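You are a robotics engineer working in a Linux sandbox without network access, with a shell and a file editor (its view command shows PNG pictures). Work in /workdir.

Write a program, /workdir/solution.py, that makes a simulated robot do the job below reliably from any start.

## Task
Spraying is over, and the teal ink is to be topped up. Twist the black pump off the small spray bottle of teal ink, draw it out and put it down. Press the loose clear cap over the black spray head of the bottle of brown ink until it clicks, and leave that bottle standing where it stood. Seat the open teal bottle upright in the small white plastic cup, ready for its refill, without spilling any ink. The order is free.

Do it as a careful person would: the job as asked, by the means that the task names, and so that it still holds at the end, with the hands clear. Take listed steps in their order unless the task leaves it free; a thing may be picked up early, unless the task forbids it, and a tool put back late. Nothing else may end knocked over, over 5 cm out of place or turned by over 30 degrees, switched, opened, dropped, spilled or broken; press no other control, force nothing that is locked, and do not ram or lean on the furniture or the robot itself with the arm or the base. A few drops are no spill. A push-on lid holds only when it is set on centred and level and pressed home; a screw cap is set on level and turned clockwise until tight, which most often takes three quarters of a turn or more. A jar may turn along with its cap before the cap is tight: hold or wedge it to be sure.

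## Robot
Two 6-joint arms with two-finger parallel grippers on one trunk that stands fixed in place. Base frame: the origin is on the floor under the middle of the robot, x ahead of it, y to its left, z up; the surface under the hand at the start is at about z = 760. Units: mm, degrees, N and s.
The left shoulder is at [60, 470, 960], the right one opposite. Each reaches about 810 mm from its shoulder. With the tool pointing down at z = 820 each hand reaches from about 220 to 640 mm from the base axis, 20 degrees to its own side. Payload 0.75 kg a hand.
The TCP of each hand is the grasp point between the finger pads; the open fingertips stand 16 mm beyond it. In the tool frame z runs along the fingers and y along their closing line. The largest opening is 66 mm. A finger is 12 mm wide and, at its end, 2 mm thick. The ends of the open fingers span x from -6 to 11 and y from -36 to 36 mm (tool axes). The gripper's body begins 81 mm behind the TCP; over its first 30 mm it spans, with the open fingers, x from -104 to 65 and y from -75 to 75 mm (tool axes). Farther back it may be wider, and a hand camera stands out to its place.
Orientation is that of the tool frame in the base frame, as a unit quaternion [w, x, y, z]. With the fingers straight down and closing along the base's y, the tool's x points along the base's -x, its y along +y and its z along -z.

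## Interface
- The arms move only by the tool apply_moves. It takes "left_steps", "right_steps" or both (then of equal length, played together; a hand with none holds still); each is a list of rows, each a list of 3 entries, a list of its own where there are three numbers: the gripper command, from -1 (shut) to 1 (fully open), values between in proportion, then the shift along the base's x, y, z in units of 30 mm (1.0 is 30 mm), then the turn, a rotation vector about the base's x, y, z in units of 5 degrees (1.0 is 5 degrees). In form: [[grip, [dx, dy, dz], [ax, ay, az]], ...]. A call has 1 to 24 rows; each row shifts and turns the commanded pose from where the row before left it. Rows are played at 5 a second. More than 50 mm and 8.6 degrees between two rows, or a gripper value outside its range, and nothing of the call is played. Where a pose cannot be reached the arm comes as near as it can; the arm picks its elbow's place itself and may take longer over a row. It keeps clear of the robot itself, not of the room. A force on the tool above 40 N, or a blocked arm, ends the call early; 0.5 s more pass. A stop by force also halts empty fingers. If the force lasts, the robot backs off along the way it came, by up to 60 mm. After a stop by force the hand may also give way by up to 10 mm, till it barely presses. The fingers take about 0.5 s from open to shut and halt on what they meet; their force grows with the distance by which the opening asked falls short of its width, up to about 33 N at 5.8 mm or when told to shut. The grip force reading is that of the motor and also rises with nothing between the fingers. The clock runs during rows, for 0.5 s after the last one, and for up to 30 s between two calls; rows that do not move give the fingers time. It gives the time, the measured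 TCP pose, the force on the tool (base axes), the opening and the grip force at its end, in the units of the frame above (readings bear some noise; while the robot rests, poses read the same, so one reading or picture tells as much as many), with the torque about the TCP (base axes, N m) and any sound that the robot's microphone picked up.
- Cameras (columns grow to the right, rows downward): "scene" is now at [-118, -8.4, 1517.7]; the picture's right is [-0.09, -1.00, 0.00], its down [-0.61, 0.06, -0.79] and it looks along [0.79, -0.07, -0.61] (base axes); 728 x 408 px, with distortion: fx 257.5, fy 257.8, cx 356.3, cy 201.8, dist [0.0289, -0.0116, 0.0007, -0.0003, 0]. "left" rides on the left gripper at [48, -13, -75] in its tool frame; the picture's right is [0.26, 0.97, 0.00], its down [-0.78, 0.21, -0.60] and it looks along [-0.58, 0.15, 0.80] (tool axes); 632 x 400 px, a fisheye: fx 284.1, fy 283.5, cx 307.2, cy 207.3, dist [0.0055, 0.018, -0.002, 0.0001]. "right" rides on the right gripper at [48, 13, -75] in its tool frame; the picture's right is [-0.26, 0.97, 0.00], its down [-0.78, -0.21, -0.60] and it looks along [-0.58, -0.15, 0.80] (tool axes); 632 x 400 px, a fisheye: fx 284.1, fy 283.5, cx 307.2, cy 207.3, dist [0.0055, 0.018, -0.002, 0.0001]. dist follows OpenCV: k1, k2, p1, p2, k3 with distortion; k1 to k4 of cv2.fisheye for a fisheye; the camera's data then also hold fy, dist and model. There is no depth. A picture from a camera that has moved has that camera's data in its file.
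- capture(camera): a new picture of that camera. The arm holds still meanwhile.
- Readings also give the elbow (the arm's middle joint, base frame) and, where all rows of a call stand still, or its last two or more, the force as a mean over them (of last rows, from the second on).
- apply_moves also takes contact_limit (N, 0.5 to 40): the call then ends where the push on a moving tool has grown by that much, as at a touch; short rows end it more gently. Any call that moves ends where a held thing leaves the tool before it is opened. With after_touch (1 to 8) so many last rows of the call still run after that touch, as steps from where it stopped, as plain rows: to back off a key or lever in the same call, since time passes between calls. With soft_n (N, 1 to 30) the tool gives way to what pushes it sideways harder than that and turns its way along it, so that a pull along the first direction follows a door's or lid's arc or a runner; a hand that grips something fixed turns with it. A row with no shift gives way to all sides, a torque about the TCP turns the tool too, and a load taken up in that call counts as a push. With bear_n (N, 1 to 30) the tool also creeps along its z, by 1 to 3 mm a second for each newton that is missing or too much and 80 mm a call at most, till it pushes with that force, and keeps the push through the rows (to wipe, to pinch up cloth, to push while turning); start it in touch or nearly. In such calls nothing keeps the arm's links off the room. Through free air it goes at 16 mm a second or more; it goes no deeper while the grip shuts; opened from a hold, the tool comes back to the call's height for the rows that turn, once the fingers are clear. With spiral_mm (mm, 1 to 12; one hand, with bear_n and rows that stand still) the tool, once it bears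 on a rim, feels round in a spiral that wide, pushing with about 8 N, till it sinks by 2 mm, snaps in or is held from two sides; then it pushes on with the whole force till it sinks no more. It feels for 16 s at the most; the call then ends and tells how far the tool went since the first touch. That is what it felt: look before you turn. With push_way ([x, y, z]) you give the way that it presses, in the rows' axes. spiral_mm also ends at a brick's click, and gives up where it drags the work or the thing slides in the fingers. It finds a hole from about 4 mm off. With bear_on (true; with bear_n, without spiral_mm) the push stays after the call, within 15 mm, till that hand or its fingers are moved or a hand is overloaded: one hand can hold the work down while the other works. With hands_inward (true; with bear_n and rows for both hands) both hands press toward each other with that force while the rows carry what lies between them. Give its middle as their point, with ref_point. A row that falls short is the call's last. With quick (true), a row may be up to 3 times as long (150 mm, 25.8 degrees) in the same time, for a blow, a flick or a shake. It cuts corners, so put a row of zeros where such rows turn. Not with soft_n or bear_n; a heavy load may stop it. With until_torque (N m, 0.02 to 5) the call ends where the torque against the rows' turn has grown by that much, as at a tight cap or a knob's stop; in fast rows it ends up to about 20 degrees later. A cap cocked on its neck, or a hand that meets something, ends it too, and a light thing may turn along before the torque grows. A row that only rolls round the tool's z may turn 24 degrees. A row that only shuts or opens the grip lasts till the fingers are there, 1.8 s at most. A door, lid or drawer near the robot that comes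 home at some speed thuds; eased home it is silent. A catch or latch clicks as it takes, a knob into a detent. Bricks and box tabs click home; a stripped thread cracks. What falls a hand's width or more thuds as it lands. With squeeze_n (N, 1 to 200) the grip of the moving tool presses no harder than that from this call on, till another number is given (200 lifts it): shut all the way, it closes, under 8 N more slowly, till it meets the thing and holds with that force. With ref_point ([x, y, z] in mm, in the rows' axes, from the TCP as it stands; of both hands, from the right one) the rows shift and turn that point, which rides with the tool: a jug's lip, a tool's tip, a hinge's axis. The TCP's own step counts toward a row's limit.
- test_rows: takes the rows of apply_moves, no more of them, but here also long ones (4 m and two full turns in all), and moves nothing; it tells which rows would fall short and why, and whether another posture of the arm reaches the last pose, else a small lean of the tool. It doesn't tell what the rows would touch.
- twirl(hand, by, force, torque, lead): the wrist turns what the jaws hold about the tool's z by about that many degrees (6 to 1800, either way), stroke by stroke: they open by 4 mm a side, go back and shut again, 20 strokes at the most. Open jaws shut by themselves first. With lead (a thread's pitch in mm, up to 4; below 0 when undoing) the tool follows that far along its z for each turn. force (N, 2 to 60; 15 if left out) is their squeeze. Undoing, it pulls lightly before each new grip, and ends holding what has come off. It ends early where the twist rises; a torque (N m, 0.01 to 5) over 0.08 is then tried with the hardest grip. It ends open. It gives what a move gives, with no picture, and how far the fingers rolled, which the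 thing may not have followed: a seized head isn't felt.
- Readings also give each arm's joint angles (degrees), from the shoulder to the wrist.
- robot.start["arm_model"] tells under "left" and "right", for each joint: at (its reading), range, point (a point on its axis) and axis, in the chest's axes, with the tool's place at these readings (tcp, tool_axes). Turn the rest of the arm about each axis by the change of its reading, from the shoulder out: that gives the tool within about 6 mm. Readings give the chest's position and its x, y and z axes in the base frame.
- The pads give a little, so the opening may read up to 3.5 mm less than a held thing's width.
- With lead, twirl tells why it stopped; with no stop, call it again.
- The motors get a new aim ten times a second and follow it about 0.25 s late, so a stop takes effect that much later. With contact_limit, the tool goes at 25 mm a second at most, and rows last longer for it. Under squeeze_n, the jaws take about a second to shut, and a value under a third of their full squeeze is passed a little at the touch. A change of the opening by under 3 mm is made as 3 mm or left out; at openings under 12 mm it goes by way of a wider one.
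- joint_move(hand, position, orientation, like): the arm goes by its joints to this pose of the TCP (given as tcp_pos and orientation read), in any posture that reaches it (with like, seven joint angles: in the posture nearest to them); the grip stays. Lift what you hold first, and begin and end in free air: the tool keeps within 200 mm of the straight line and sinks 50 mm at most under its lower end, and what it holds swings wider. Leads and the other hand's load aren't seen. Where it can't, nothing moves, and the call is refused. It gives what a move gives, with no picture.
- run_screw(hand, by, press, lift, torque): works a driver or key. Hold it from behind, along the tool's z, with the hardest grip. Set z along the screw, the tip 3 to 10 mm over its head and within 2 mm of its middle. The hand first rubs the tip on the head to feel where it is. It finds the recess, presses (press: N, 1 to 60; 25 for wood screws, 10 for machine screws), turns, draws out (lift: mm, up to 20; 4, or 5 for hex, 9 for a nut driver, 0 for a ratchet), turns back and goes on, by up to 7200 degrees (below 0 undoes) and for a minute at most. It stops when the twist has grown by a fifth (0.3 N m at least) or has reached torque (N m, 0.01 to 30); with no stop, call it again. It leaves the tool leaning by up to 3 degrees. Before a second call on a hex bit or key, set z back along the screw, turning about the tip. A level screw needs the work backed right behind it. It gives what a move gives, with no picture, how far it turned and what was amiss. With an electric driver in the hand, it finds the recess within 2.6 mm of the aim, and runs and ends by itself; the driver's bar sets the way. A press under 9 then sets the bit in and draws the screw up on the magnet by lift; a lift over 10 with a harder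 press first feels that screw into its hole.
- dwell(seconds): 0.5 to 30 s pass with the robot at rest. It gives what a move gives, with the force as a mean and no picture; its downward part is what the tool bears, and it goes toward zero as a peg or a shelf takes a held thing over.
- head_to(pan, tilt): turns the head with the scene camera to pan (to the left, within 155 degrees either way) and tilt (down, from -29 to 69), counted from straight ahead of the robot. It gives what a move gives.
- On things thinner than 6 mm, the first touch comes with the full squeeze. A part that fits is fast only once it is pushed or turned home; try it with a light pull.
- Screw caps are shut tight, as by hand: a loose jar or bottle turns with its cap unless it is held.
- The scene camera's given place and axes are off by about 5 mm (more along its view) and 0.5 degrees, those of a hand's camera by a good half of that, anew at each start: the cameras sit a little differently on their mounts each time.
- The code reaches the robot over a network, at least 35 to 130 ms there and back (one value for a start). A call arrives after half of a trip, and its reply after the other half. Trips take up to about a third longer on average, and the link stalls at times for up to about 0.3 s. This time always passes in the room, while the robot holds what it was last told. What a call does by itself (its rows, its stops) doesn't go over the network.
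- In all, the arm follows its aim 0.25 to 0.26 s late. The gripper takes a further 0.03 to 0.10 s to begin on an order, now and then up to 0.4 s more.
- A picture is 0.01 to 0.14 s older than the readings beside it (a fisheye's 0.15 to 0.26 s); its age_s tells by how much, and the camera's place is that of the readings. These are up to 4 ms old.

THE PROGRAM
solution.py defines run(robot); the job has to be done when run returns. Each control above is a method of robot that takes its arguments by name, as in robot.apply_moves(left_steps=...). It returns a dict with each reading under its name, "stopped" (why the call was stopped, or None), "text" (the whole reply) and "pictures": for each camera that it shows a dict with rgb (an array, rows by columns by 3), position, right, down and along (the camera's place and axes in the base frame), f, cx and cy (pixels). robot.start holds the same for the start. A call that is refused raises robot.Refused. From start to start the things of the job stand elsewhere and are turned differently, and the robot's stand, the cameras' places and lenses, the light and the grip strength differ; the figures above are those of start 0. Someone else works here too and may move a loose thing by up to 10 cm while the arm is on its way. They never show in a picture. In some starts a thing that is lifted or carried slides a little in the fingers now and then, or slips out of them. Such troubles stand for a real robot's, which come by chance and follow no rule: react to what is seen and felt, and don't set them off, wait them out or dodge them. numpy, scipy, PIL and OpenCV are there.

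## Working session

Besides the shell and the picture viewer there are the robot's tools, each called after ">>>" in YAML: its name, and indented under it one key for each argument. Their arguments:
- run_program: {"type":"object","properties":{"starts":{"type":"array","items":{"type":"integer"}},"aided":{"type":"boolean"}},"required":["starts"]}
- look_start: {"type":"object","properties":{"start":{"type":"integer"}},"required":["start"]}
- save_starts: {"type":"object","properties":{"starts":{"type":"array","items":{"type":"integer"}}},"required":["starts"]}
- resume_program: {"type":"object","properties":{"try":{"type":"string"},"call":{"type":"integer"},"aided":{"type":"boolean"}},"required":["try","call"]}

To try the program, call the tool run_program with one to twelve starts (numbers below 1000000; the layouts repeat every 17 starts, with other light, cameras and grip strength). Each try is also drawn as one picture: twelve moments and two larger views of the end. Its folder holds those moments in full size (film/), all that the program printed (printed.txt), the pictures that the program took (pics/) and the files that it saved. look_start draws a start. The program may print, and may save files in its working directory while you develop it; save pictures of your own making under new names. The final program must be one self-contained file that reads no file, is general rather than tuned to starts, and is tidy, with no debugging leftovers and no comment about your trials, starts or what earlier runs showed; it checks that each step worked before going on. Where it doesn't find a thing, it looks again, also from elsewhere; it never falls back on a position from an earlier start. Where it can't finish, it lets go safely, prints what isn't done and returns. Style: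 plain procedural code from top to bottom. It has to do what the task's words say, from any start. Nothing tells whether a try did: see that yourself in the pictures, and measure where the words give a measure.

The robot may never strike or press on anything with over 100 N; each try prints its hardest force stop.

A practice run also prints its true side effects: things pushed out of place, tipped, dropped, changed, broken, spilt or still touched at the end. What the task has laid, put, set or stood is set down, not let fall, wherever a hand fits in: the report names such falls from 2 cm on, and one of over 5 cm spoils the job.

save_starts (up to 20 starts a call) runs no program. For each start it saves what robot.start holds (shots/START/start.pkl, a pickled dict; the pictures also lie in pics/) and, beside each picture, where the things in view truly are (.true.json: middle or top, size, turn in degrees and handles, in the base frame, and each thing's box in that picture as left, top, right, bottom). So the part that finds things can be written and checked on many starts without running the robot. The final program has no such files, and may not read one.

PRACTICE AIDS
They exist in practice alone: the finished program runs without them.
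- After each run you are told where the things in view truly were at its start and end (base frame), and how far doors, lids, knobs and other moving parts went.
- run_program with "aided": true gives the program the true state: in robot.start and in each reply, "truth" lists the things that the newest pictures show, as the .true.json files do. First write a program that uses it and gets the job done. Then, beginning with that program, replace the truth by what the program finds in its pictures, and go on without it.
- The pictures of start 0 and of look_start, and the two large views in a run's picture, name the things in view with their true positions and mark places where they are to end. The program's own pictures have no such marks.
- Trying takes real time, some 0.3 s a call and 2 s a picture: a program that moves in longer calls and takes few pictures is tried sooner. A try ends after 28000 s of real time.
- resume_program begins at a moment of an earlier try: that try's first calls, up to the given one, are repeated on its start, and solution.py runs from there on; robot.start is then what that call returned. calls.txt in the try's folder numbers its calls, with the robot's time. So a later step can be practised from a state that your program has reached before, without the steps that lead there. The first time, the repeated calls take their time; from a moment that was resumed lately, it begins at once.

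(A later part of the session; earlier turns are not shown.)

>>> run_program:
  starts: [312,313,314,315,316,317]
  aided: false

```text
start 312: the program ran to its end; ended at 496 s after 427 calls; force stops 0; side effects: none; picture: runs/037_start312/film.png
truly, at the start (base frame, mm): teal ink mister middle [686.0, 474.0, 797.0], turned -45.0 degrees; brown ink mister pump collar middle [580.0, 580.0, 806.0], turned -45.0 degrees; mixing cup top [387.0, 762.0, 764.0], turned -15.0 degrees; brown ink mister clear overcap middle [445.0, 587.0, 775.0], turned -45.0 degrees; brown ink mister spray head middle [580.0, 580.0, 859.0], slid to -0.0 (shut 0.0, open 5.0); brown ink mister middle [580.0, 580.0, 797.0], turned -45.0 degrees
truly, at the end (base frame, mm): teal ink mister middle [390.0, 765.0, 801.0], turned -3.0 degrees; brown ink mister pump collar middle [580.0, 580.0, 806.0], turned -45.0 degrees; mixing cup top [388.0, 762.0, 764.0], turned -15.0 degrees; mixing cup middle [388.0, 762.0, 788.0], turned -15.0 degrees; brown ink mister spray head middle [580.0, 580.0, 859.0], slid to -0.0 (shut 0.0, open 5.0); brown ink mister clear overcap middle [580.0, 580.0, 856.0], turned -51.0 degrees; brown ink mister middle [580.0, 580.0, 797.0], turned -45.0 degrees
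truly, parts that move: brown ink mister spray head slides from 0 (shut) to 5 (open) mm: -0 at the start, -0 to -0 on the way, -0 at the end; teal ink mister spray head slides from 0 (shut) to 5 (open) mm: -0 at the start, -0 to -0 on the way, -0 at the end
The job is done.

start 313: the program ran to its end; ended at 493 s after 422 calls; force stops 0; side effects: none; picture: runs/037_start313/film.png
truly, at the start (base frame, mm): teal ink mister middle [420.0, -150.0, 797.0], turned -90.0 degrees; brown ink mister pump collar middle [420.0, 0.0, 806.0], turned -90.0 degrees; mixing cup top [398.0, 204.0, 764.0], turned 55.0 degrees; brown ink mister spray head middle [420.0, 0.0, 859.0], slid to -0.0 (shut 0.0, open 5.0); teal ink mister spray head middle [420.0, -150.0, 859.0], slid to -0.0 (shut 0.0, open 5.0); teal ink mister clear overcap middle [420.0, -150.0, 856.0], turned -90.0 degrees; brown ink mister clear overcap middle [330.0, 100.0, 775.0], turned -90.0 degrees; teal ink mister pump collar middle [420.0, -150.0, 806.0], turned -90.0 degrees; mixing cup middle [398.0, 204.0, 788.0], turned 55.0 degrees; brown ink mister middle [420.0, 0.0, 797.0], turned -90.0 degrees
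truly, at the end (base frame, mm): teal ink mister middle [402.0, 203.0, 801.0], turned -28.0 degrees; brown ink mister pump collar middle [420.0, 0.0, 806.0], turned -90.0 degrees; mixing cup top [399.0, 203.0, 764.0], turned 55.0 degrees; teal ink mister pump collar middle [314.0, 295.0, 775.0], turned 145.0 degrees; teal ink mister clear overcap middle [339.0, 337.0, 773.0], turned 145.0 degrees; teal ink mister spray head middle [341.0, 340.0, 773.0], slid to -0.0 (shut 0.0, open 5.0); mixing cup middle [399.0, 203.0, 788.0], turned 55.0 degrees; felt wax dauber middle [550.0, -380.0, 793.0], turned -90.0 degrees; paper violet middle [558.0, 442.0, 789.0], turned -90.0 degrees; brown ink mister spray head middle [420.0, 0.0, 859.0], slid to -0.0 (shut 0.0, open 5.0); brown ink mister clear overcap middle [420.0, 0.0, 856.0], turned -88.0 degrees; paper violet middle [556.0, 498.0, 789.0], turned -90.0 degrees
truly, parts that move: brown ink mister spray head slides from 0 (shut) to 5 (open) mm: -0 at the start, -0 to -0 on the way, -0 at the end; teal ink mister spray head slides from 0 (shut) to 5 (open) mm: -0 at the start, -0 to -0 on the way, -0 at the end
The job is done.

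start 314: the program ran to its end; ended at 496 s after 421 calls; force stops 0; side effects: none; picture: runs/037_start314/film.png
truly, at the start (base frame, mm): teal ink mister middle [420.0, -150.0, 797.0], turned -90.0 degrees; brown ink mister pump collar middle [420.0, 0.0, 806.0], turned -90.0 degrees; mixing cup top [399.0, 216.0, 764.0], turned 68.0 degrees; teal ink mister spray head middle [420.0, -150.0, 859.0], slid to -0.0 (shut 0.0, open 5.0); teal ink mister clear overcap middle [420.0, -150.0, 856.0], turned -90.0 degrees; teal ink mister pump collar middle [420.0, -150.0, 806.0], turned -90.0 degrees; brown ink mister spray head middle [420.0, 0.0, 859.0], slid to -0.0 (shut 0.0, open 5.0); brown ink mister middle [420.0, 0.0, 797.0], turned -90.0 degrees; brown ink mister clear overcap middle [330.0, 100.0, 775.0], turned -90.0 degrees; mixing cup middle [399.0, 216.0, 788.0], turned 68.0 degrees; felt wax dauber middle [550.0, -380.0, 793.0], turned -90.0 degrees
truly, at the end (base frame, mm): teal ink mister middle [401.0, 215.0, 801.0], turned -2.0 degrees; brown ink mister pump collar middle [420.0, 0.0, 806.0], turned -90.0 degrees; mixing cup top [400.0, 215.0, 764.0], turned 68.0 degrees; teal ink mister pump collar middle [329.0, 311.0, 775.0], turned 140.0 degrees; teal ink mister clear overcap middle [351.0, 355.0, 773.0], turned 140.0 degrees; teal ink mister spray head middle [352.0, 357.0, 773.0], slid to -0.0 (shut 0.0, open 5.0); mixing cup middle [400.0, 215.0, 788.0], turned 68.0 degrees; felt wax dauber middle [550.0, -380.0, 793.0], turned -90.0 degrees; paper violet middle [558.0, 442.0, 789.0], turned -90.0 degrees; brown ink mister spray head middle [420.0, 0.0, 859.0], slid to -0.0 (shut 0.0, open 5.0); brown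 ink mister clear overcap middle [420.0, 0.0, 856.0], turned -88.0 degrees; paper violet middle [556.0, 498.0, 789.0], turned -90.0 degrees
truly, parts that move: teal ink mister spray head slides from 0 (shut) to 5 (open) mm: -0 at the start, -0 to -0 on the way, -0 at the end; brown ink mister spray head slides from 0 (shut) to 5 (open) mm: -0 at the start, -0 to -0 on the way, -0 at the end
The job is done.

start 315: the program ran to its end; ended at 537 s after 500 calls; force stops 0; side effects: none; picture: runs/037_start315/film.png
truly, at the start (base frame, mm): teal ink mister middle [470.0, -150.0, 797.0], turned -90.0 degrees; brown ink mister pump collar middle [470.0, 0.0, 806.0], turned -90.0 degrees; mixing cup top [449.0, 177.0, 764.0], turned -34.0 degrees; brown ink mister spray head middle [470.0, 0.0, 859.0], slid to -0.0 (shut 0.0, open 5.0); brown ink mister clear overcap middle [380.0, 100.0, 775.0], turned -90.0 degrees; mixing cup middle [449.0, 177.0, 788.0], turned -34.0 degrees; brown ink mister middle [470.0, 0.0, 797.0], turned -90.0 degrees; teal ink mister spray head middle [470.0, -150.0, 859.0], slid to -0.0 (shut 0.0, open 5.0); teal ink mister clear overcap middle [470.0, -150.0, 856.0], turned -90.0 degrees; teal ink mister pump collar middle [470.0, -150.0, 806.0], turned -90.0 degrees
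truly, at the end (base frame, mm): teal ink mister middle [450.0, 177.0, 801.0], turned -26.0 degrees; brown ink mister pump collar middle [470.0, 0.0, 806.0], turned -90.0 degrees; mixing cup top [450.0, 177.0, 764.0], turned -34.0 degrees; teal ink mister pump collar middle [382.0, 286.0, 775.0], turned 140.0 degrees; teal ink mister clear overcap middle [406.0, 330.0, 773.0], turned 140.0 degrees; teal ink mister spray head middle [407.0, 332.0, 772.0], slid to -0.0 (shut 0.0, open 5.0); mixing cup middle [450.0, 177.0, 788.0], turned -34.0 degrees; felt wax dauber middle [600.0, -380.0, 793.0], turned -90.0 degrees; paper violet middle [608.0, 442.0, 789.0], turned -90.0 degrees
truly, parts that move: brown ink mister spray head slides from 0 (shut) to 5 (open) mm: -0 at the start, -0 to -0 on the way, -0 at the end; teal ink mister spray head slides from 0 (shut) to 5 (open) mm: -0 at the start, -0 to -0 on the way, -0 at the end
The job is done.

start 316: the program ran to its end; ended at 461 s after 396 calls; force stops 0; side effects: none; picture: runs/037_start316/film.png
truly, at the start (base frame, mm): teal ink mister middle [470.0, -100.0, 797.0], turned -90.0 degrees; brown ink mister pump collar middle [470.0, 50.0, 806.0], turned -90.0 degrees; mixing cup top [456.0, 158.0, 764.0], turned 87.0 degrees; teal ink mister spray head middle [470.0, -100.0, 859.0], slid to -0.0 (shut 0.0, open 5.0); teal ink mister clear overcap middle [470.0, -100.0, 856.0], turned -90.0 degrees; teal ink mister pump collar middle [470.0, -100.0, 806.0], turned -90.0 degrees; brown ink mister spray head middle [470.0, 50.0, 859.0], slid to -0.0 (shut 0.0, open 5.0); brown ink mister clear overcap middle [380.0, 150.0, 775.0], turned -90.0 degrees; mixing cup middle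 [456.0, 158.0, 788.0], turned 87.0 degrees; brown ink mister middle [470.0, 50.0, 797.0], turned -90.0 degrees
truly, at the end (base frame, mm): teal ink mister middle [459.0, 157.0, 801.0], turned -31.0 degrees; brown ink mister pump collar middle [470.0, 50.0, 806.0], turned -90.0 degrees; mixing cup top [457.0, 157.0, 764.0], turned 86.0 degrees; teal ink mister spray head middle [398.0, 281.0, 772.0], slid to -0.0 (shut 0.0, open 5.0); teal ink mister clear overcap middle [396.0, 279.0, 773.0], turned 130.0 degrees; teal ink mister pump collar middle [364.0, 241.0, 775.0], turned 130.0 degrees; mixing cup middle [457.0, 157.0, 788.0], turned 86.0 degrees; brown ink mister spray head middle [470.0, 50.0, 859.0], slid to -0.0 (shut 0.0, open 5.0); brown ink mister clear overcap middle [470.0, 50.0, 856.0], turned -92.0 degrees; felt wax dauber middle [600.0, -330.0, 793.0], turned -90.0 degrees
truly, parts that move: teal ink mister spray head slides from 0 (shut) to 5 (open) mm: -0 at the start, -0 to -0 on the way, -0 at the end; brown ink mister spray head slides from 0 (shut) to 5 (open) mm: -0 at the start, -0 to -0 on the way, -0 at the end
The job is done.

start 317: the program ran to its end; ended at 475 s after 384 calls; force stops 0; side effects: none; picture: runs/037_start317/film.png
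truly, at the start (base frame, mm): teal ink mister middle [470.0, -100.0, 797.0], turned -90.0 degrees; brown ink mister pump collar middle [470.0, 50.0, 806.0], turned -90.0 degrees; mixing cup top [461.0, 112.0, 764.0], turned -83.0 degrees; teal ink mister spray head middle [470.0, -100.0, 859.0], slid to -0.0 (shut 0.0, open 5.0); teal ink mister clear overcap middle [470.0, -100.0, 856.0], turned -90.0 degrees; teal ink mister pump collar middle [470.0, -100.0, 806.0], turned -90.0 degrees; brown ink mister clear overcap middle [380.0, 150.0, 775.0], turned -90.0 degrees; brown ink mister spray head middle [470.0, 50.0, 859.0], slid to -0.0 (shut 0.0, open 5.0); mixing cup middle [461.0, 112.0, 788.0], turned -83.0 degrees; brown ink mister middle [470.0, 50.0, 797.0], turned -90.0 degrees; filigree diamond ornament middle [701.0, 203.0, 763.0], turned -90.0 degrees; paper violet middle [608.0, 492.0, 789.0], turned -90.0 degrees; felt wax dauber middle [600.0, -330.0, 793.0], turned -90.0 degrees; keyhole ornament middle [718.0, 235.0, 763.0], turned -90.0 degrees; acanthus leaf ornament middle [732.0, 272.0, 764.0], turned -90.0 degrees; paint-stained paper sheet middle [734.0, 230.0, 762.0], its own corners [[582.0, 330.0, 761.0], [590.0, 120.0, 761.0], [878.0, 136.0, 778.0], [879.0, 341.0, 765.0]], 100% lying open
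truly, at the end (base frame, mm): teal ink mister middle [463.0, 110.0, 801.0], turned -33.0 degrees; brown ink mister pump collar middle [470.0, 50.0, 806.0], turned -90.0 degrees; mixing cup top [462.0, 111.0, 764.0], turned -83.0 degrees; teal ink mister spray head middle [401.0, 284.0, 773.0], slid to -0.0 (shut 0.0, open 5.0); teal ink mister clear overcap middle [400.0, 282.0, 773.0], turned 129.0 degrees; teal ink mister pump collar middle [369.0, 242.0, 775.0], turned 129.0 degrees; brown ink mister spray head middle [470.0, 50.0, 859.0], slid to -0.0 (shut 0.0, open 5.0); brown ink mister clear overcap middle [470.0, 50.0, 856.0], turned -90.0 degrees; felt wax dauber middle [600.0, -330.0, 793.0], turned -90.0 degrees; mixing cup middle [462.0, 111.0, 788.0], turned -83.0 degrees
truly, parts that move: teal ink mister spray head slides from 0 (shut) to 5 (open) mm: -0 at the start, -0 to -0 on the way, -0 at the end; brown ink mister spray head slides from 0 (shut) to 5 (open) mm: -0 at the start, -0 to -0 on the way, -0 at the end
The job is done.
```

```bash
cd /workdir && for s in 312 315; do ls runs/037_start$s/pics | grep png | tail -n +26 | tr '\n' ' '; echo; ls runs/037_start$s/film | tail -1; done
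```

```text
088_left.png 093_left.png 099_left.png 104_left.png 109_left.png 113_left.png 118_left.png 166_left.png 216_left.png 228_left.png 232_left.png 243_left.png 248_left.png 252_left.png 283_left.png 293_left.png 299_left.png 305_left.png 309_left.png 315_left.png 319_left.png 325_right.png 330_right.png 337_right.png 342_right.png 345_right.png 348_right.png 359_right.png 371_right.png 373_left.png 377_left.png 379_right.png 388_left.png 401_left.png 406_right.png 431_left.png 437_left.png 441_left.png 446_left.png 465_left.png 
11_496s.png
087_left.png 093_left.png 099_left.png 104_left.png 109_left.png 113_left.png 118_left.png 126_left.png 229_left.png 242_right.png 246_right.png 252_right.png 256_right.png 260_right.png 318_right.png 327_left.png 331_left.png 337_left.png 341_left.png 345_left.png 350_left.png 356_right.png 360_right.png 372_right.png 381_right.png 384_right.png 386_right.png 399_right.png 414_right.png 416_left.png 420_left.png 422_right.png 431_left.png 444_left.png 449_right.png 471_left.png 475_left.png 480_left.png 486_left.png 538_left.png 
11_537s.png
```

View /workdir/runs/037_start312/film.png

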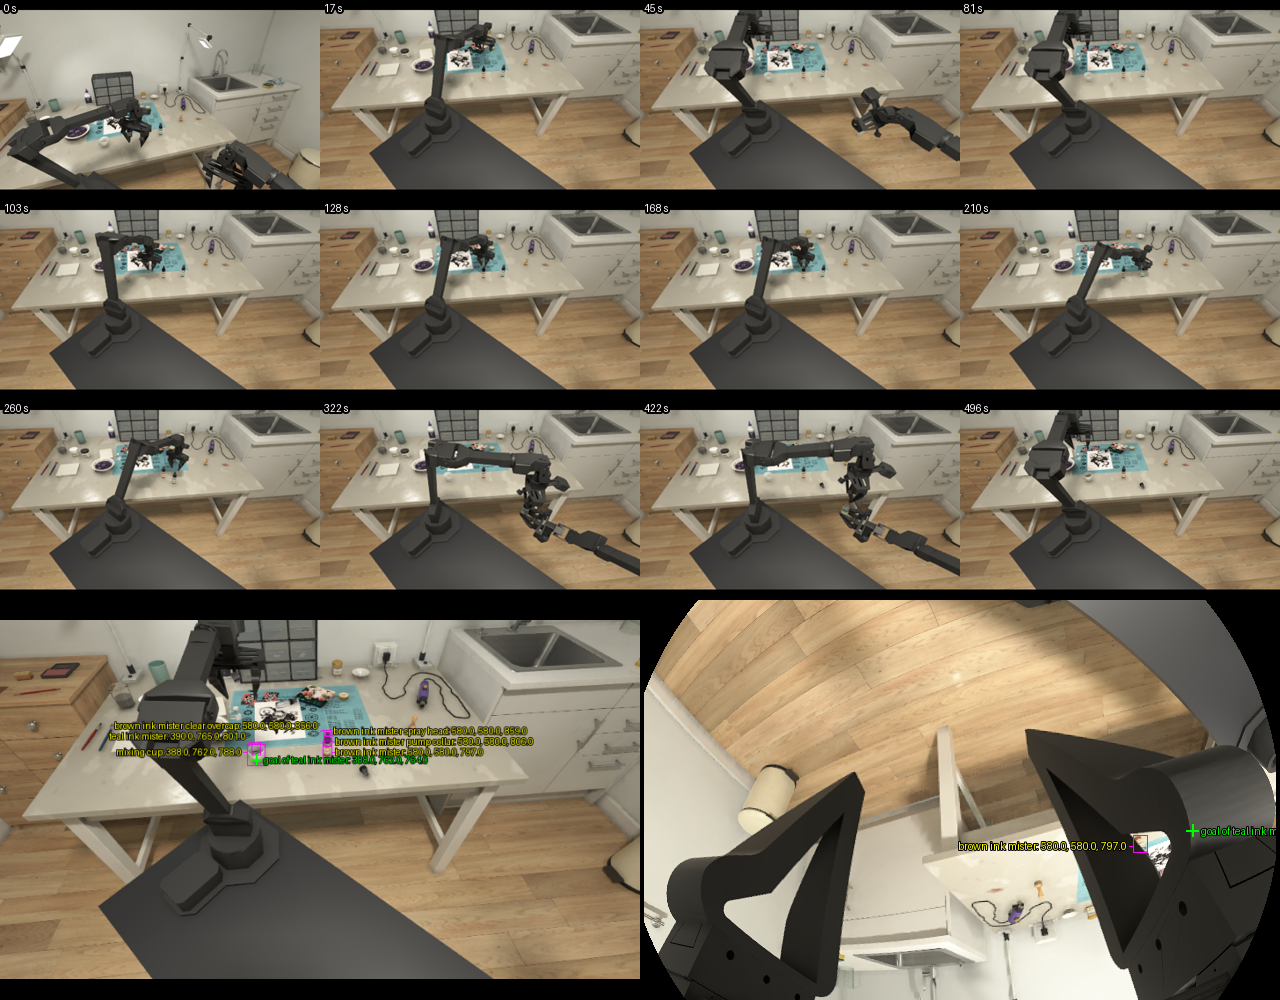

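>>> run_program:
  starts: [318,319,320,321,322,326]
  aided: false

```text
start 318: the program ran to its end; ended at 471 s after 397 calls; force stops 0; side effects: none; picture: runs/038_start318/film.png
truly, at the start (base frame, mm): teal ink mister middle [420.0, -150.0, 797.0], turned -90.0 degrees; brown ink mister pump collar middle [420.0, 0.0, 806.0], turned -90.0 degrees; mixing cup top [417.0, 58.0, 764.0], turned 179.0 degrees; brown ink mister spray head middle [420.0, 0.0, 859.0], slid to -0.0 (shut 0.0, open 5.0); teal ink mister spray head middle [420.0, -150.0, 859.0], slid to -0.0 (shut 0.0, open 5.0); teal ink mister clear overcap middle [420.0, -150.0, 856.0], turned -90.0 degrees; brown ink mister clear overcap middle [330.0, 100.0, 775.0], turned -90.0 degrees; mixing cup middle [417.0, 58.0, 788.0], turned 179.0 degrees; teal ink mister pump collar middle [420.0, -150.0, 806.0], turned -90.0 degrees; brown ink mister middle [420.0, 0.0, 797.0], turned -90.0 degrees; filigree diamond ornament middle [651.0, 153.0, 763.0], turned -90.0 degrees; keyhole ornament middle [668.0, 185.0, 763.0], turned -90.0 degrees; felt wax dauber middle [550.0, -380.0, 793.0], turned -90.0 degrees; paint-stained paper sheet middle [684.0, 180.0, 762.0], its own corners [[532.0, 280.0, 761.0], [540.0, 70.0, 761.0], [828.0, 86.0, 778.0], [829.0, 290.0, 765.0]], 100% lying open; scroll ornament middle [700.0, 142.0, 763.0], turned -90.0 degrees; acanthus leaf ornament middle [682.0, 222.0, 764.0], turned -90.0 degrees
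truly, at the end (base frame, mm): teal ink mister middle [419.0, 57.0, 801.0], turned -38.0 degrees; brown ink mister pump collar middle [420.0, 0.0, 806.0], turned -90.0 degrees; mixing cup top [418.0, 57.0, 764.0], turned 179.0 degrees; teal ink mister clear overcap middle [354.0, 294.0, 773.0], turned 140.0 degrees; teal ink mister pump collar middle [325.0, 254.0, 775.0], turned 140.0 degrees; felt wax dauber middle [550.0, -380.0, 793.0], turned -90.0 degrees; paper violet middle [558.0, 442.0, 789.0], turned -90.0 degrees; paper violet middle [556.0, 498.0, 789.0], turned -90.0 degrees; brown ink mister spray head middle [420.0, 0.0, 859.0], slid to -0.0 (shut 0.0, open 5.0); brown ink mister clear overcap middle [420.0, 0.0, 856.0], turned -89.0 degrees
truly, parts that move: brown ink mister spray head slides from 0 (shut) to 5 (open) mm: -0 at the start, -0 to -0 on the way, -0 at the end; teal ink mister spray head slides from 0 (shut) to 5 (open) mm: -0 at the start, -0 to -0 on the way, -0 at the end
The job is done.

start 319: the program ran to its end; ended at 495 s after 433 calls; force stops 0; side effects: none; picture: runs/038_start319/film.png
truly, at the start (base frame, mm): teal ink mister middle [420.0, -100.0, 797.0], turned -90.0 degrees; brown ink mister pump collar middle [420.0, 50.0, 806.0], turned -90.0 degrees; mixing cup top [404.0, 138.0, 764.0], turned 127.0 degrees; teal ink mister spray head middle [420.0, -100.0, 859.0], slid to -0.0 (shut 0.0, open 5.0); teal ink mister clear overcap middle [420.0, -100.0, 856.0], turned -90.0 degrees; teal ink mister pump collar middle [420.0, -100.0, 806.0], turned -90.0 degrees; brown ink mister spray head middle [420.0, 50.0, 859.0], slid to -0.0 (shut 0.0, open 5.0); brown ink mister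 middle [420.0, 50.0, 797.0], turned -90.0 degrees; brown ink mister clear overcap middle [330.0, 150.0, 775.0], turned -90.0 degrees; mixing cup middle [404.0, 138.0, 788.0], turned 127.0 degrees; felt wax dauber middle [550.0, -330.0, 793.0], turned -90.0 degrees
truly, at the end (base frame, mm): teal ink mister middle [407.0, 137.0, 801.0], turned 0.0 degrees; brown ink mister pump collar middle [420.0, 50.0, 806.0], turned -90.0 degrees; mixing cup top [405.0, 137.0, 764.0], turned 127.0 degrees; teal ink mister spray head middle [359.0, 288.0, 772.0], slid to -0.0 (shut 0.0, open 5.0); teal ink mister clear overcap middle [357.0, 287.0, 773.0], turned 128.0 degrees; teal ink mister pump collar middle [325.0, 249.0, 775.0], turned 128.0 degrees; mixing cup middle [405.0, 137.0, 788.0], turned 127.0 degrees; brown ink mister spray head middle [420.0, 50.0, 859.0], slid to -0.0 (shut 0.0, open 5.0); brown ink mister clear overcap middle [420.0, 50.0, 856.0], turned -89.0 degrees; felt wax dauber middle [550.0, -330.0, 793.0], turned -90.0 degrees; paper violet middle [558.0, 492.0, 789.0], turned -90.0 degrees; paper violet middle [556.0, 548.0, 789.0], turned -90.0 degrees
truly, parts that move: teal ink mister spray head slides from 0 (shut) to 5 (open) mm: -0 at the start, -0 to -0 on the way, -0 at the end; brown ink mister spray head slides from 0 (shut) to 5 (open) mm: -0 at the start, -0 to -0 on the way, -0 at the end
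The job is done.

start 320: the program ran to its end; ended at 443 s after 365 calls; force stops 0; side effects: none; picture: runs/038_start320/film.png
truly, at the start (base frame, mm): teal ink mister middle [470.0, -100.0, 797.0], turned -90.0 degrees; brown ink mister pump collar middle [470.0, 50.0, 806.0], turned -90.0 degrees; mixing cup top [483.0, 129.0, 764.0], turned 82.0 degrees; teal ink mister spray head middle [470.0, -100.0, 859.0], slid to -0.0 (shut 0.0, open 5.0); teal ink mister clear overcap middle [470.0, -100.0, 856.0], turned -90.0 degrees; teal ink mister pump collar middle [470.0, -100.0, 806.0], turned -90.0 degrees; brown ink mister spray head middle [470.0, 50.0, 859.0], slid to -0.0 (shut 0.0, open 5.0); brown ink mister clear overcap middle [380.0, 150.0, 775.0], turned -90.0 degrees; mixing cup middle [483.0, 129.0, 788.0], turned 82.0 degrees; brown ink mister middle [470.0, 50.0, 797.0], turned -90.0 degrees; felt wax dauber middle [600.0, -330.0, 793.0], turned -90.0 degrees; filigree diamond ornament middle [701.0, 203.0, 763.0], turned -90.0 degrees; paper violet middle [608.0, 492.0, 789.0], turned -90.0 degrees; keyhole ornament middle [718.0, 235.0, 763.0], turned -90.0 degrees
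truly, at the end (base frame, mm): teal ink mister middle [487.0, 127.0, 801.0], turned -52.0 degrees; brown ink mister pump collar middle [470.0, 50.0, 806.0], turned -90.0 degrees; mixing cup top [483.0, 129.0, 764.0], turned 82.0 degrees; teal ink mister clear overcap middle [391.0, 274.0, 773.0], turned 131.0 degrees; teal ink mister pump collar middle [362.0, 234.0, 775.0], turned 131.0 degrees; brown ink mister spray head middle [470.0, 50.0, 859.0], slid to -0.0 (shut 0.0, open 5.0); brown ink mister clear overcap middle [470.0, 50.0, 856.0], turned -89.0 degrees; mixing cup middle [483.0, 129.0, 788.0], turned 82.0 degrees; felt wax dauber middle [600.0, -330.0, 793.0], turned -90.0 degrees; paper violet middle [608.0, 492.0, 789.0], turned -90.0 degrees
truly, parts that move: teal ink mister spray head slides from 0 (shut) to 5 (open) mm: -0 at the start, -0 to -0 on the way, -0 at the end; brown ink mister spray head slides from 0 (shut) to 5 (open) mm: -0 at the start, -0 to -0 on the way, -0 at the end
The job is done.

start 321: the program ran to its end; ended at 479 s after 414 calls; force stops 0; side effects: none; picture: runs/038_start321/film.png
truly, at the start (base frame, mm): teal ink mister middle [470.0, -150.0, 797.0], turned -90.0 degrees; brown ink mister pump collar middle [470.0, 0.0, 806.0], turned -90.0 degrees; mixing cup top [398.0, 206.0, 764.0], turned 92.0 degrees; teal ink mister spray head middle [470.0, -150.0, 859.0], slid to -0.0 (shut 0.0, open 5.0); teal ink mister clear overcap middle [470.0, -150.0, 856.0], turned -90.0 degrees; teal ink mister pump collar middle [470.0, -150.0, 806.0], turned -90.0 degrees; brown ink mister spray head middle [470.0, 0.0, 859.0], slid to -0.0 (shut 0.0, open 5.0); brown ink mister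 clear overcap middle [380.0, 100.0, 775.0], turned -90.0 degrees; mixing cup middle [398.0, 206.0, 788.0], turned 92.0 degrees; brown ink mister middle [470.0, 0.0, 797.0], turned -90.0 degrees; felt wax dauber middle [600.0, -380.0, 793.0], turned -90.0 degrees
truly, at the end (base frame, mm): teal ink mister middle [400.0, 205.0, 801.0], turned -14.0 degrees; brown ink mister pump collar middle [470.0, 0.0, 806.0], turned -90.0 degrees; mixing cup top [398.0, 206.0, 764.0], turned 92.0 degrees; teal ink mister pump collar middle [365.0, 319.0, 775.0], turned 157.0 degrees; teal ink mister clear overcap middle [383.0, 365.0, 773.0], turned 157.0 degrees; teal ink mister spray head middle [384.0, 368.0, 773.0], slid to -0.0 (shut 0.0, open 5.0); mixing cup middle [398.0, 206.0, 788.0], turned 92.0 degrees; felt wax dauber middle [600.0, -380.0, 793.0], turned -90.0 degrees; paper violet middle [608.0, 442.0, 789.0], turned -90.0 degrees
truly, parts that move: teal ink mister spray head slides from 0 (shut) to 5 (open) mm: -0 at the start, -0 to -0 on the way, -0 at the end; brown ink mister spray head slides from 0 (shut) to 5 (open) mm: -0 at the start, -0 to -0 on the way, -0 at the end
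The job is done.

start 322: the program ran to its end; ended at 452 s after 367 calls; force stops 0; side effects: none; picture: runs/038_start322/film.png
truly, at the start (base frame, mm): teal ink mister middle [470.0, -100.0, 797.0], turned -90.0 degrees; brown ink mister pump collar middle [470.0, 50.0, 806.0], turned -90.0 degrees; mixing cup top [485.0, 217.0, 764.0], turned 102.0 degrees; teal ink mister spray head middle [470.0, -100.0, 859.0], slid to -0.0 (shut 0.0, open 5.0); teal ink mister clear overcap middle [470.0, -100.0, 856.0], turned -90.0 degrees; teal ink mister pump collar middle [470.0, -100.0, 806.0], turned -90.0 degrees; brown ink mister spray head middle [470.0, 50.0, 859.0], slid to -0.0 (shut 0.0, open 5.0); brown ink mister middle [470.0, 50.0, 797.0], turned -90.0 degrees; brown ink mister clear overcap middle [380.0, 150.0, 775.0], turned -90.0 degrees; mixing cup middle [485.0, 217.0, 788.0], turned 102.0 degrees; felt wax dauber middle [600.0, -330.0, 793.0], turned -90.0 degrees
truly, at the end (base frame, mm): teal ink mister middle [485.0, 217.0, 801.0], turned -24.0 degrees; brown ink mister pump collar middle [470.0, 50.0, 806.0], turned -90.0 degrees; mixing cup top [486.0, 217.0, 764.0], turned 102.0 degrees; teal ink mister spray head middle [390.0, 286.0, 773.0], slid to -0.0 (shut 0.0, open 5.0); teal ink mister clear overcap middle [388.0, 284.0, 773.0], turned 140.0 degrees; teal ink mister pump collar middle [359.0, 244.0, 775.0], turned 140.0 degrees; mixing cup middle [486.0, 217.0, 788.0], turned 102.0 degrees; brown ink mister spray head middle [470.0, 50.0, 859.0], slid to -0.0 (shut 0.0, open 5.0); brown ink mister clear overcap middle [470.0, 50.0, 856.0], turned -90.0 degrees; felt wax dauber middle [600.0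, -330.0, 793.0], turned -90.0 degrees; paper violet middle [608.0, 492.0, 789.0], turned -90.0 degrees
truly, parts that move: teal ink mister spray head slides from 0 (shut) to 5 (open) mm: -0 at the start, -0 to -0 on the way, -0 at the end; brown ink mister spray head slides from 0 (shut) to 5 (open) mm: -0 at the start, -0 to -0 on the way, -0 at the end
The job is done.

start 326: the program ran to its end; ended at 499 s after 431 calls; force stops 0; side effects: none; picture: runs/038_start326/film.png
truly, at the start (base frame, mm): teal ink mister middle [520.0, -150.0, 797.0], turned -90.0 degrees; brown ink mister pump collar middle [520.0, 0.0, 806.0], turned -90.0 degrees; mixing cup top [473.0, 182.0, 764.0], turned -40.0 degrees; mixing cup middle [473.0, 182.0, 788.0], turned -40.0 degrees; brown ink mister clear overcap middle [430.0, 100.0, 775.0], turned -90.0 degrees; brown ink mister spray head middle [520.0, 0.0, 859.0], slid to -0.0 (shut 0.0, open 5.0); brown ink mister middle [520.0, 0.0, 797.0], turned -90.0 degrees; teal ink mister spray head middle [520.0, -150.0, 859.0], slid to -0.0 (shut 0.0, open 5.0); teal ink mister clear overcap middle [520.0, -150.0, 856.0], turned -90.0 degrees; teal ink mister pump collar middle [520.0, -150.0, 806.0], turned -90.0 degrees; paper violet middle [658.0, 442.0, 789.0], turned -90.0 degrees
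truly, at the end (base frame, mm): teal ink mister middle [477.0, 182.0, 801.0], turned -27.0 degrees; brown ink mister pump collar middle [520.0, 0.0, 806.0], turned -90.0 degrees; mixing cup top [473.0, 182.0, 764.0], turned -40.0 degrees; teal ink mister pump collar middle [418.0, 301.0, 775.0], turned 139.0 degrees; teal ink mister clear overcap middle [441.0, 345.0, 773.0], turned 139.0 degrees; teal ink mister spray head middle [442.0, 348.0, 773.0], slid to -0.0 (shut 0.0, open 5.0); mixing cup middle [473.0, 182.0, 788.0], turned -40.0 degrees
truly, parts that move: brown ink mister spray head slides from 0 (shut) to 5 (open) mm: -0 at the start, -0 to -0 on the way, -0 at the end; teal ink mister spray head slides from 0 (shut) to 5 (open) mm: -0 at the start, -0 to -0 on the way, -0 at the end
The job is done.
```

```bash
cd /workdir && cmp solution.py dev/sol_037.py && for s in 321 326; do ls runs/038_start$s/pics | grep png | tail -n +26 | tr '\n' ' '; echo; done; cat runs/037_*/printed.txt runs/038_*/printed.txt | sort | uniq -c
```

```text
087_right.png 093_right.png 099_right.png 104_right.png 109_right.png 113_right.png 117_right.png 159_right.png 196_right.png 208_right.png 215_right.png 220_right.png 224_right.png 229_right.png 262_right.png 272_left.png 276_left.png 281_left.png 286_left.png 290_left.png 294_left.png 301_right.png 305_right.png 311_right.png 319_right.png 322_right.png 324_right.png 335_right.png 347_right.png 349_left.png 353_left.png 355_right.png 364_left.png 377_left.png 382_right.png 404_left.png 408_left.png 412_left.png 416_left.png 448_left.png 
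088_right.png 096_right.png 102_right.png 107_right.png 112_right.png 116_right.png 121_right.png 142_right.png 146_right.png 150_right.png 172_right.png 212_right.png 224_right.png 231_right.png 236_right.png 240_right.png 246_right.png 263_right.png 273_left.png 277_left.png 287_left.png 291_left.png 295_left.png 299_left.png 306_right.png 310_right.png 319_right.png 326_right.png 329_right.png 331_right.png 342_right.png 356_right.png 358_left.png 363_left.png 365_right.png 374_left.png 386_left.png 392_right.png 413_left.png 417_left.png 422_left.png 426_left.png 467_left.png 
     12 The job is done.
```

```bash
cd /workdir && python3 - <<'E'
import cv2, numpy as np
ims=[]
for r,f in (('037_start315','229_left'),('038_start321','196_right'),('038_start326','212_right'),('037_start312','401_left'),
            ('037_start315','538_left'),('038_start321','448_left'),('038_start326','467_left'),('037_start312','465_left')):
    im=cv2.imread(f'runs/{r}/pics/{f}.png'); im=(255*(im/255)**.7).astype(np.uint8)
    im=cv2.resize(im[0:300,170:450],None,fx=1.4,fy=1.4,interpolation=cv2.INTER_CUBIC)
    cv2.putText(im,r[-3:]+' '+f,(5,410),0,.6,(0,0,255),2); ims.append(im)
cv2.imwrite('pics/o.png',np.vstack([np.hstack(ims[:4]),np.hstack(ims[4:])]))
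E
```

```text
(no output)
```

View /workdir/pics/o.png

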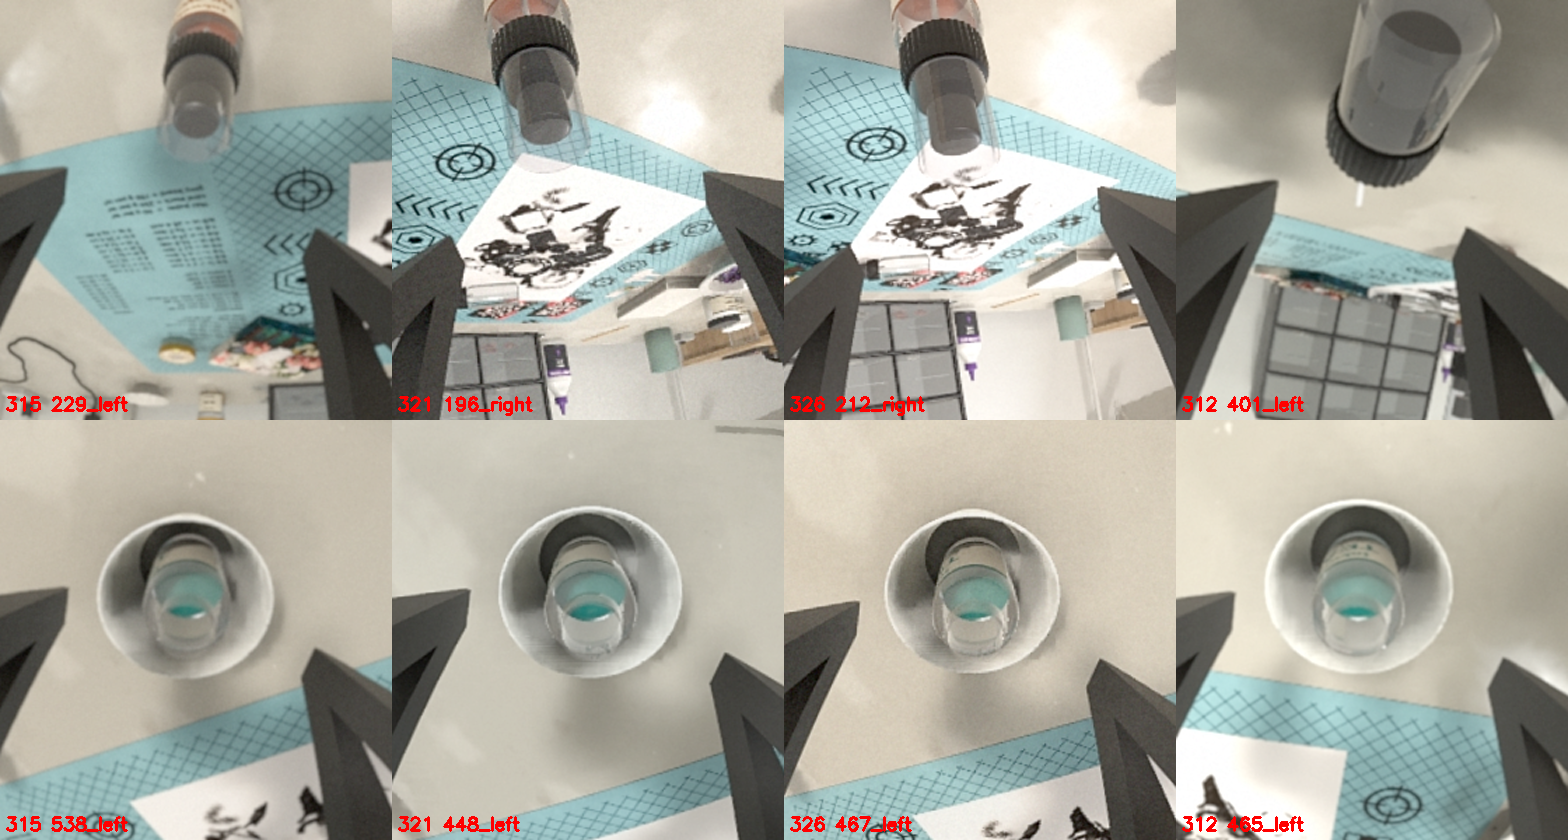

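>>> run_program:
  starts: [323,324,325,327,328,329]
  aided: false

```text
start 323: the program ran to its end; ended at 501 s after 435 calls; force stops 0; side effects: none; picture: runs/039_start323/film.png
truly, at the start (base frame, mm): teal ink mister middle [420.0, -150.0, 797.0], turned -90.0 degrees; brown ink mister pump collar middle [420.0, 0.0, 806.0], turned -90.0 degrees; mixing cup top [433.0, 231.0, 764.0], turned 154.0 degrees; teal ink mister spray head middle [420.0, -150.0, 859.0], slid to -0.0 (shut 0.0, open 5.0); teal ink mister clear overcap middle [420.0, -150.0, 856.0], turned -90.0 degrees; brown ink mister spray head middle [420.0, 0.0, 859.0], slid to -0.0 (shut 0.0, open 5.0); teal ink mister pump collar middle [420.0, -150.0, 806.0], turned -90.0 degrees; brown ink mister clear overcap middle [330.0, 100.0, 775.0], turned -90.0 degrees; brown ink mister middle [420.0, 0.0, 797.0], turned -90.0 degrees; mixing cup middle [433.0, 231.0, 788.0], turned 154.0 degrees; filigree diamond ornament middle [651.0, 153.0, 763.0], turned -90.0 degrees; felt wax dauber middle [550.0, -380.0, 793.0], turned -90.0 degrees; keyhole ornament middle [668.0, 185.0, 763.0], turned -90.0 degrees
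truly, at the end (base frame, mm): teal ink mister middle [435.0, 229.0, 801.0], turned 2.0 degrees; brown ink mister pump collar middle [420.0, 0.0, 806.0], turned -90.0 degrees; mixing cup top [434.0, 230.0, 764.0], turned 154.0 degrees; teal ink mister pump collar middle [328.0, 296.0, 775.0], turned 134.0 degrees; teal ink mister clear overcap middle [354.0, 338.0, 773.0], turned 134.0 degrees; teal ink mister spray head middle [356.0, 340.0, 773.0], slid to -0.0 (shut 0.0, open 5.0); mixing cup middle [434.0, 230.0, 788.0], turned 154.0 degrees; felt wax dauber middle [550.0, -380.0, 793.0], turned -90.0 degrees; paper violet middle [558.0, 442.0, 789.0], turned -90.0 degrees; brown ink mister spray head middle [420.0, 0.0, 859.0], slid to -0.0 (shut 0.0, open 5.0); brown ink mister clear overcap middle [420.0, 0.0, 856.0], turned -88.0 degrees; paper violet middle [556.0, 498.0, 789.0], turned -90.0 degrees
truly, parts that move: teal ink mister spray head slides from 0 (shut) to 5 (open) mm: -0 at the start, -0 to -0 on the way, -0 at the end; brown ink mister spray head slides from 0 (shut) to 5 (open) mm: -0 at the start, -0 to -0 on the way, -0 at the end
The job is done.

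start 324: the program ran to its end; ended at 541 s after 460 calls; force stops 0; side effects: none; picture: runs/039_start324/film.png
truly, at the start (base frame, mm): teal ink mister middle [470.0, -100.0, 797.0], turned -90.0 degrees; brown ink mister pump collar middle [470.0, 50.0, 806.0], turned -90.0 degrees; mixing cup top [487.0, 138.0, 764.0], turned 95.0 degrees; teal ink mister spray head middle [470.0, -100.0, 859.0], slid to -0.0 (shut 0.0, open 5.0); teal ink mister clear overcap middle [470.0, -100.0, 856.0], turned -90.0 degrees; brown ink mister spray head middle [470.0, 50.0, 859.0], slid to -0.0 (shut 0.0, open 5.0); brown ink mister clear overcap middle [380.0, 150.0, 775.0], turned -90.0 degrees; teal ink mister pump collar middle [470.0, -100.0, 806.0], turned -90.0 degrees; mixing cup middle [487.0, 138.0, 788.0], turned 95.0 degrees; brown ink mister middle [470.0, 50.0, 797.0], turned -90.0 degrees
truly, at the end (base frame, mm): teal ink mister middle [489.0, 136.0, 801.0], turned -37.0 degrees; brown ink mister pump collar middle [470.0, 50.0, 806.0], turned -90.0 degrees; mixing cup top [484.0, 139.0, 764.0], turned 94.0 degrees; teal ink mister spray head middle [398.0, 274.0, 773.0], slid to -0.0 (shut 0.0, open 5.0); teal ink mister clear overcap middle [396.0, 271.0, 773.0], turned 133.0 degrees; teal ink mister pump collar middle [369.0, 230.0, 775.0], turned 133.0 degrees; mixing cup middle [484.0, 139.0, 788.0], turned 94.0 degrees; paper violet middle [608.0, 492.0, 789.0], turned -90.0 degrees; brown ink mister spray head middle [470.0, 50.0, 859.0], slid to -0.0 (shut 0.0, open 5.0); brown ink mister clear overcap middle [470.0, 50.0, 856.0], turned -91.0 degrees; felt wax dauber middle [600.0, -330.0, 793.0], turned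 -90.0 degrees
truly, parts that move: teal ink mister spray head slides from 0 (shut) to 5 (open) mm: -0 at the start, -0 to -0 on the way, -0 at the end; brown ink mister spray head slides from 0 (shut) to 5 (open) mm: -0 at the start, -0 to -0 on the way, -0 at the end
The job is done.

start 325: the program ran to its end; ended at 517 s after 442 calls; force stops 0; side effects: none; picture: runs/039_start325/film.png
truly, at the start (base frame, mm): teal ink mister middle [420.0, -150.0, 797.0], turned -90.0 degrees; brown ink mister pump collar middle [420.0, 0.0, 806.0], turned -90.0 degrees; mixing cup top [418.0, 222.0, 764.0], turned 7.0 degrees; teal ink mister spray head middle [420.0, -150.0, 859.0], slid to -0.0 (shut 0.0, open 5.0); teal ink mister clear overcap middle [420.0, -150.0, 856.0], turned -90.0 degrees; teal ink mister pump collar middle [420.0, -150.0, 806.0], turned -90.0 degrees; mixing cup middle [418.0, 222.0, 788.0], turned 7.0 degrees; brown ink mister spray head middle [420.0, 0.0, 859.0], slid to -0.0 (shut 0.0, open 5.0); brown ink mister clear overcap middle [330.0, 100.0, 775.0], turned -90.0 degrees; brown ink mister middle [420.0, 0.0, 797.0], turned -90.0 degrees; filigree diamond ornament middle [651.0, 153.0, 763.0], turned -90.0 degrees; keyhole ornament middle [668.0, 185.0, 763.0], turned -90.0 degrees; paper violet middle [558.0, 442.0, 789.0], turned -90.0 degrees; acanthus leaf ornament middle [682.0, 222.0, 764.0], turned -90.0 degrees; paint-stained paper sheet middle [684.0, 180.0, 762.0], its own corners [[532.0, 280.0, 761.0], [540.0, 70.0, 761.0], [828.0, 86.0, 778.0], [829.0, 290.0, 765.0]], 100% lying open; scroll ornament middle [700.0, 142.0, 763.0], turned -90.0 degrees
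truly, at the end (base frame, mm): teal ink mister middle [422.0, 220.0, 801.0], turned -31.0 degrees; brown ink mister pump collar middle [426.0, -6.0, 806.0], turned -90.0 degrees; mixing cup top [419.0, 222.0, 764.0], turned 7.0 degrees; teal ink mister pump collar middle [318.0, 285.0, 775.0], turned 141.0 degrees; teal ink mister clear overcap middle [346.0, 326.0, 773.0], turned 141.0 degrees; teal ink mister spray head middle [348.0, 328.0, 773.0], slid to -0.0 (shut 0.0, open 5.0); mixing cup middle [419.0, 222.0, 788.0], turned 7.0 degrees; felt wax dauber middle [550.0, -380.0, 793.0], turned -90.0 degrees; paper violet middle [558.0, 442.0, 789.0], turned -90.0 degrees; brown ink mister spray head middle [426.0, -6.0, 859.0], slid to -0.0 (shut 0.0, open 5.0); brown ink mister clear overcap middle [426.0, -6.0, 856.0], turned -79.0 degrees; paper violet middle [556.0, 498.0, 789.0], turned -90.0 degrees
truly, parts that move: teal ink mister spray head slides from 0 (shut) to 5 (open) mm: -0 at the start, -0 to -0 on the way, -0 at the end; brown ink mister spray head slides from 0 (shut) to 5 (open) mm: -0 at the start, -0 to -0 on the way, -0 at the end
The job is done.

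start 327: the program ran to its end; ended at 519 s after 446 calls; force stops 0; side effects: none; picture: runs/039_start327/film.png
truly, at the start (base frame, mm): teal ink mister middle [470.0, -100.0, 797.0], turned -90.0 degrees; brown ink mister pump collar middle [470.0, 50.0, 806.0], turned -90.0 degrees; mixing cup top [494.0, 150.0, 764.0], turned 174.0 degrees; teal ink mister spray head middle [470.0, -100.0, 859.0], slid to -0.0 (shut 0.0, open 5.0); teal ink mister clear overcap middle [470.0, -100.0, 856.0], turned -90.0 degrees; teal ink mister pump collar middle [470.0, -100.0, 806.0], turned -90.0 degrees; brown ink mister spray head middle [470.0, 50.0, 859.0], slid to -0.0 (shut 0.0, open 5.0); brown ink mister middle [470.0, 50.0, 797.0], turned -90.0 degrees; brown ink mister clear overcap middle [380.0, 150.0, 775.0], turned -90.0 degrees; mixing cup middle [494.0, 150.0, 788.0], turned 174.0 degrees; felt wax dauber middle [600.0, -330.0, 793.0], turned -90.0 degrees
truly, at the end (base frame, mm): teal ink mister middle [497.0, 149.0, 801.0], turned -39.0 degrees; brown ink mister pump collar middle [471.0, 49.0, 806.0], turned -91.0 degrees; mixing cup top [492.0, 151.0, 764.0], turned 174.0 degrees; teal ink mister clear overcap middle [391.0, 287.0, 773.0], turned 141.0 degrees; teal ink mister pump collar middle [362.0, 246.0, 775.0], turned 141.0 degrees; mixing cup middle [492.0, 151.0, 788.0], turned 174.0 degrees; brown ink mister spray head middle [471.0, 49.0, 859.0], slid to -0.0 (shut 0.0, open 5.0); felt wax dauber middle [600.0, -330.0, 793.0], turned -90.0 degrees; brown ink mister clear overcap middle [471.0, 49.0, 856.0], turned -89.0 degrees; paper violet middle [608.0, 492.0, 789.0], turned -90.0 degrees
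truly, parts that move: teal ink mister spray head slides from 0 (shut) to 5 (open) mm: -0 at the start, -0 to -0 on the way, -0 at the end; brown ink mister spray head slides from 0 (shut) to 5 (open) mm: -0 at the start, -0 to -0 on the way, -0 at the end
The job is done.

start 328: the program ran to its end; ended at 464 s after 391 calls; force stops 0; side effects: none; picture: runs/039_start328/film.png
truly, at the start (base frame, mm): teal ink mister middle [474.0, 262.0, 797.0], turned -45.0 degrees; brown ink mister pump collar middle [368.0, 368.0, 806.0], turned -45.0 degrees; mixing cup top [330.0, 431.0, 764.0], turned 85.0 degrees; brown ink mister spray head middle [368.0, 368.0, 859.0], slid to -0.0 (shut 0.0, open 5.0); teal ink mister spray head middle [474.0, 262.0, 859.0], slid to -0.0 (shut 0.0, open 5.0); teal ink mister clear overcap middle [474.0, 262.0, 856.0], turned -45.0 degrees; brown ink mister middle [368.0, 368.0, 797.0], turned -45.0 degrees; teal ink mister pump collar middle [474.0, 262.0, 806.0], turned -45.0 degrees; mixing cup middle [330.0, 431.0, 788.0], turned 85.0 degrees; brown ink mister clear overcap middle [233.0, 375.0, 775.0], turned -45.0 degrees; filigree diamond ornament middle [423.0, 639.0, 763.0], turned -45.0 degrees; keyhole ornament middle [412.0, 674.0, 763.0], turned -45.0 degrees; scroll ornament middle [465.0, 666.0, 763.0], turned -45.0 degrees; silicone craft mat middle [519.0, 647.0, 760.0], turned -45.0 degrees; paint-stained paper sheet middle [427.0, 682.0, 762.0], its own corners [[249.0, 645.0, 761.0], [403.0, 502.0, 761.0], [595.0, 717.0, 778.0], [451.0, 862.0, 765.0]], 100% lying open
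truly, at the end (base frame, mm): teal ink mister middle [331.0, 433.0, 801.0], turned -20.0 degrees; brown ink mister pump collar middle [368.0, 368.0, 806.0], turned -45.0 degrees; mixing cup top [330.0, 431.0, 764.0], turned 85.0 degrees; brown ink mister spray head middle [368.0, 368.0, 859.0], slid to -0.0 (shut 0.0, open 5.0); brown ink mister clear overcap middle [368.0, 368.0, 856.0], turned -34.0 degrees; mixing cup middle [330.0, 431.0, 788.0], turned 85.0 degrees; brown ink mister middle [368.0, 368.0, 797.0], turned -45.0 degrees; filigree diamond ornament middle [423.0, 639.0, 763.0], turned -45.0 degrees; keyhole ornament middle [412.0, 674.0, 763.0], turned -45.0 degrees; paint-stained paper sheet middle [427.0, 682.0, 762.0], its own corners [[249.0, 645.0, 761.0], [403.0, 502.0, 761.0], [595.0, 717.0, 778.0], [451.0, 862.0, 765.0]], 100% lying open; scroll ornament middle [465.0, 666.0, 763.0], turned -45.0 degrees; acanthus leaf ornament middle [395.0, 710.0, 764.0], turned -45.0 degrees; clock dial ornament middle [458.0, 709.0, 763.0], turned -45.0 degrees; silicone craft mat middle [519.0, 647.0, 760.0], turned -45.0 degrees; water mister middle [519.0, 736.0, 776.0], turned 68.0 degrees
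truly, parts that move: brown ink mister spray head slides from 0 (shut) to 5 (open) mm: -0 at the start, -0 to -0 on the way, -0 at the end; teal ink mister spray head slides from 0 (shut) to 5 (open) mm: -0 at the start, -0 to -0 on the way, -0 at the end
The job is done.

start 329: the program ran to its end; ended at 702 s after 628 calls; force stops 0; side effects: none; picture: runs/039_start329/film.png
truly, at the start (base frame, mm): teal ink mister middle [686.0, 474.0, 797.0], turned -45.0 degrees; brown ink mister pump collar middle [580.0, 580.0, 806.0], turned -45.0 degrees; mixing cup top [387.0, 762.0, 764.0], turned -15.0 degrees; brown ink mister clear overcap middle [445.0, 587.0, 775.0], turned -45.0 degrees; brown ink mister spray head middle [580.0, 580.0, 859.0], slid to -0.0 (shut 0.0, open 5.0); brown ink mister middle [580.0, 580.0, 797.0], turned -45.0 degrees; teal ink mister spray head middle [686.0, 474.0, 859.0], slid to -0.0 (shut 0.0, open 5.0); teal ink mister clear overcap middle [686.0, 474.0, 856.0], turned -45.0 degrees; teal ink mister pump collar middle [686.0, 474.0, 806.0], turned -45.0 degrees; mixing cup middle [387.0, 762.0, 788.0], turned -15.0 degrees
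truly, at the end (base frame, mm): teal ink mister middle [390.0, 766.0, 801.0], turned 6.0 degrees; brown ink mister pump collar middle [580.0, 580.0, 806.0], turned -45.0 degrees; mixing cup top [386.0, 761.0, 764.0], turned -16.0 degrees; mixing cup middle [386.0, 761.0, 788.0], turned -16.0 degrees
truly, parts that move: brown ink mister spray head slides from 0 (shut) to 5 (open) mm: -0 at the start, -0 to -0 on the way, -0 at the end; teal ink mister spray head slides from 0 (shut) to 5 (open) mm: -0 at the start, -0 to -0 on the way, -0 at the end
Trouble: the cameras see too little of the table's print.
Trouble: the cameras see too little of the table's print.
The job is done.
```

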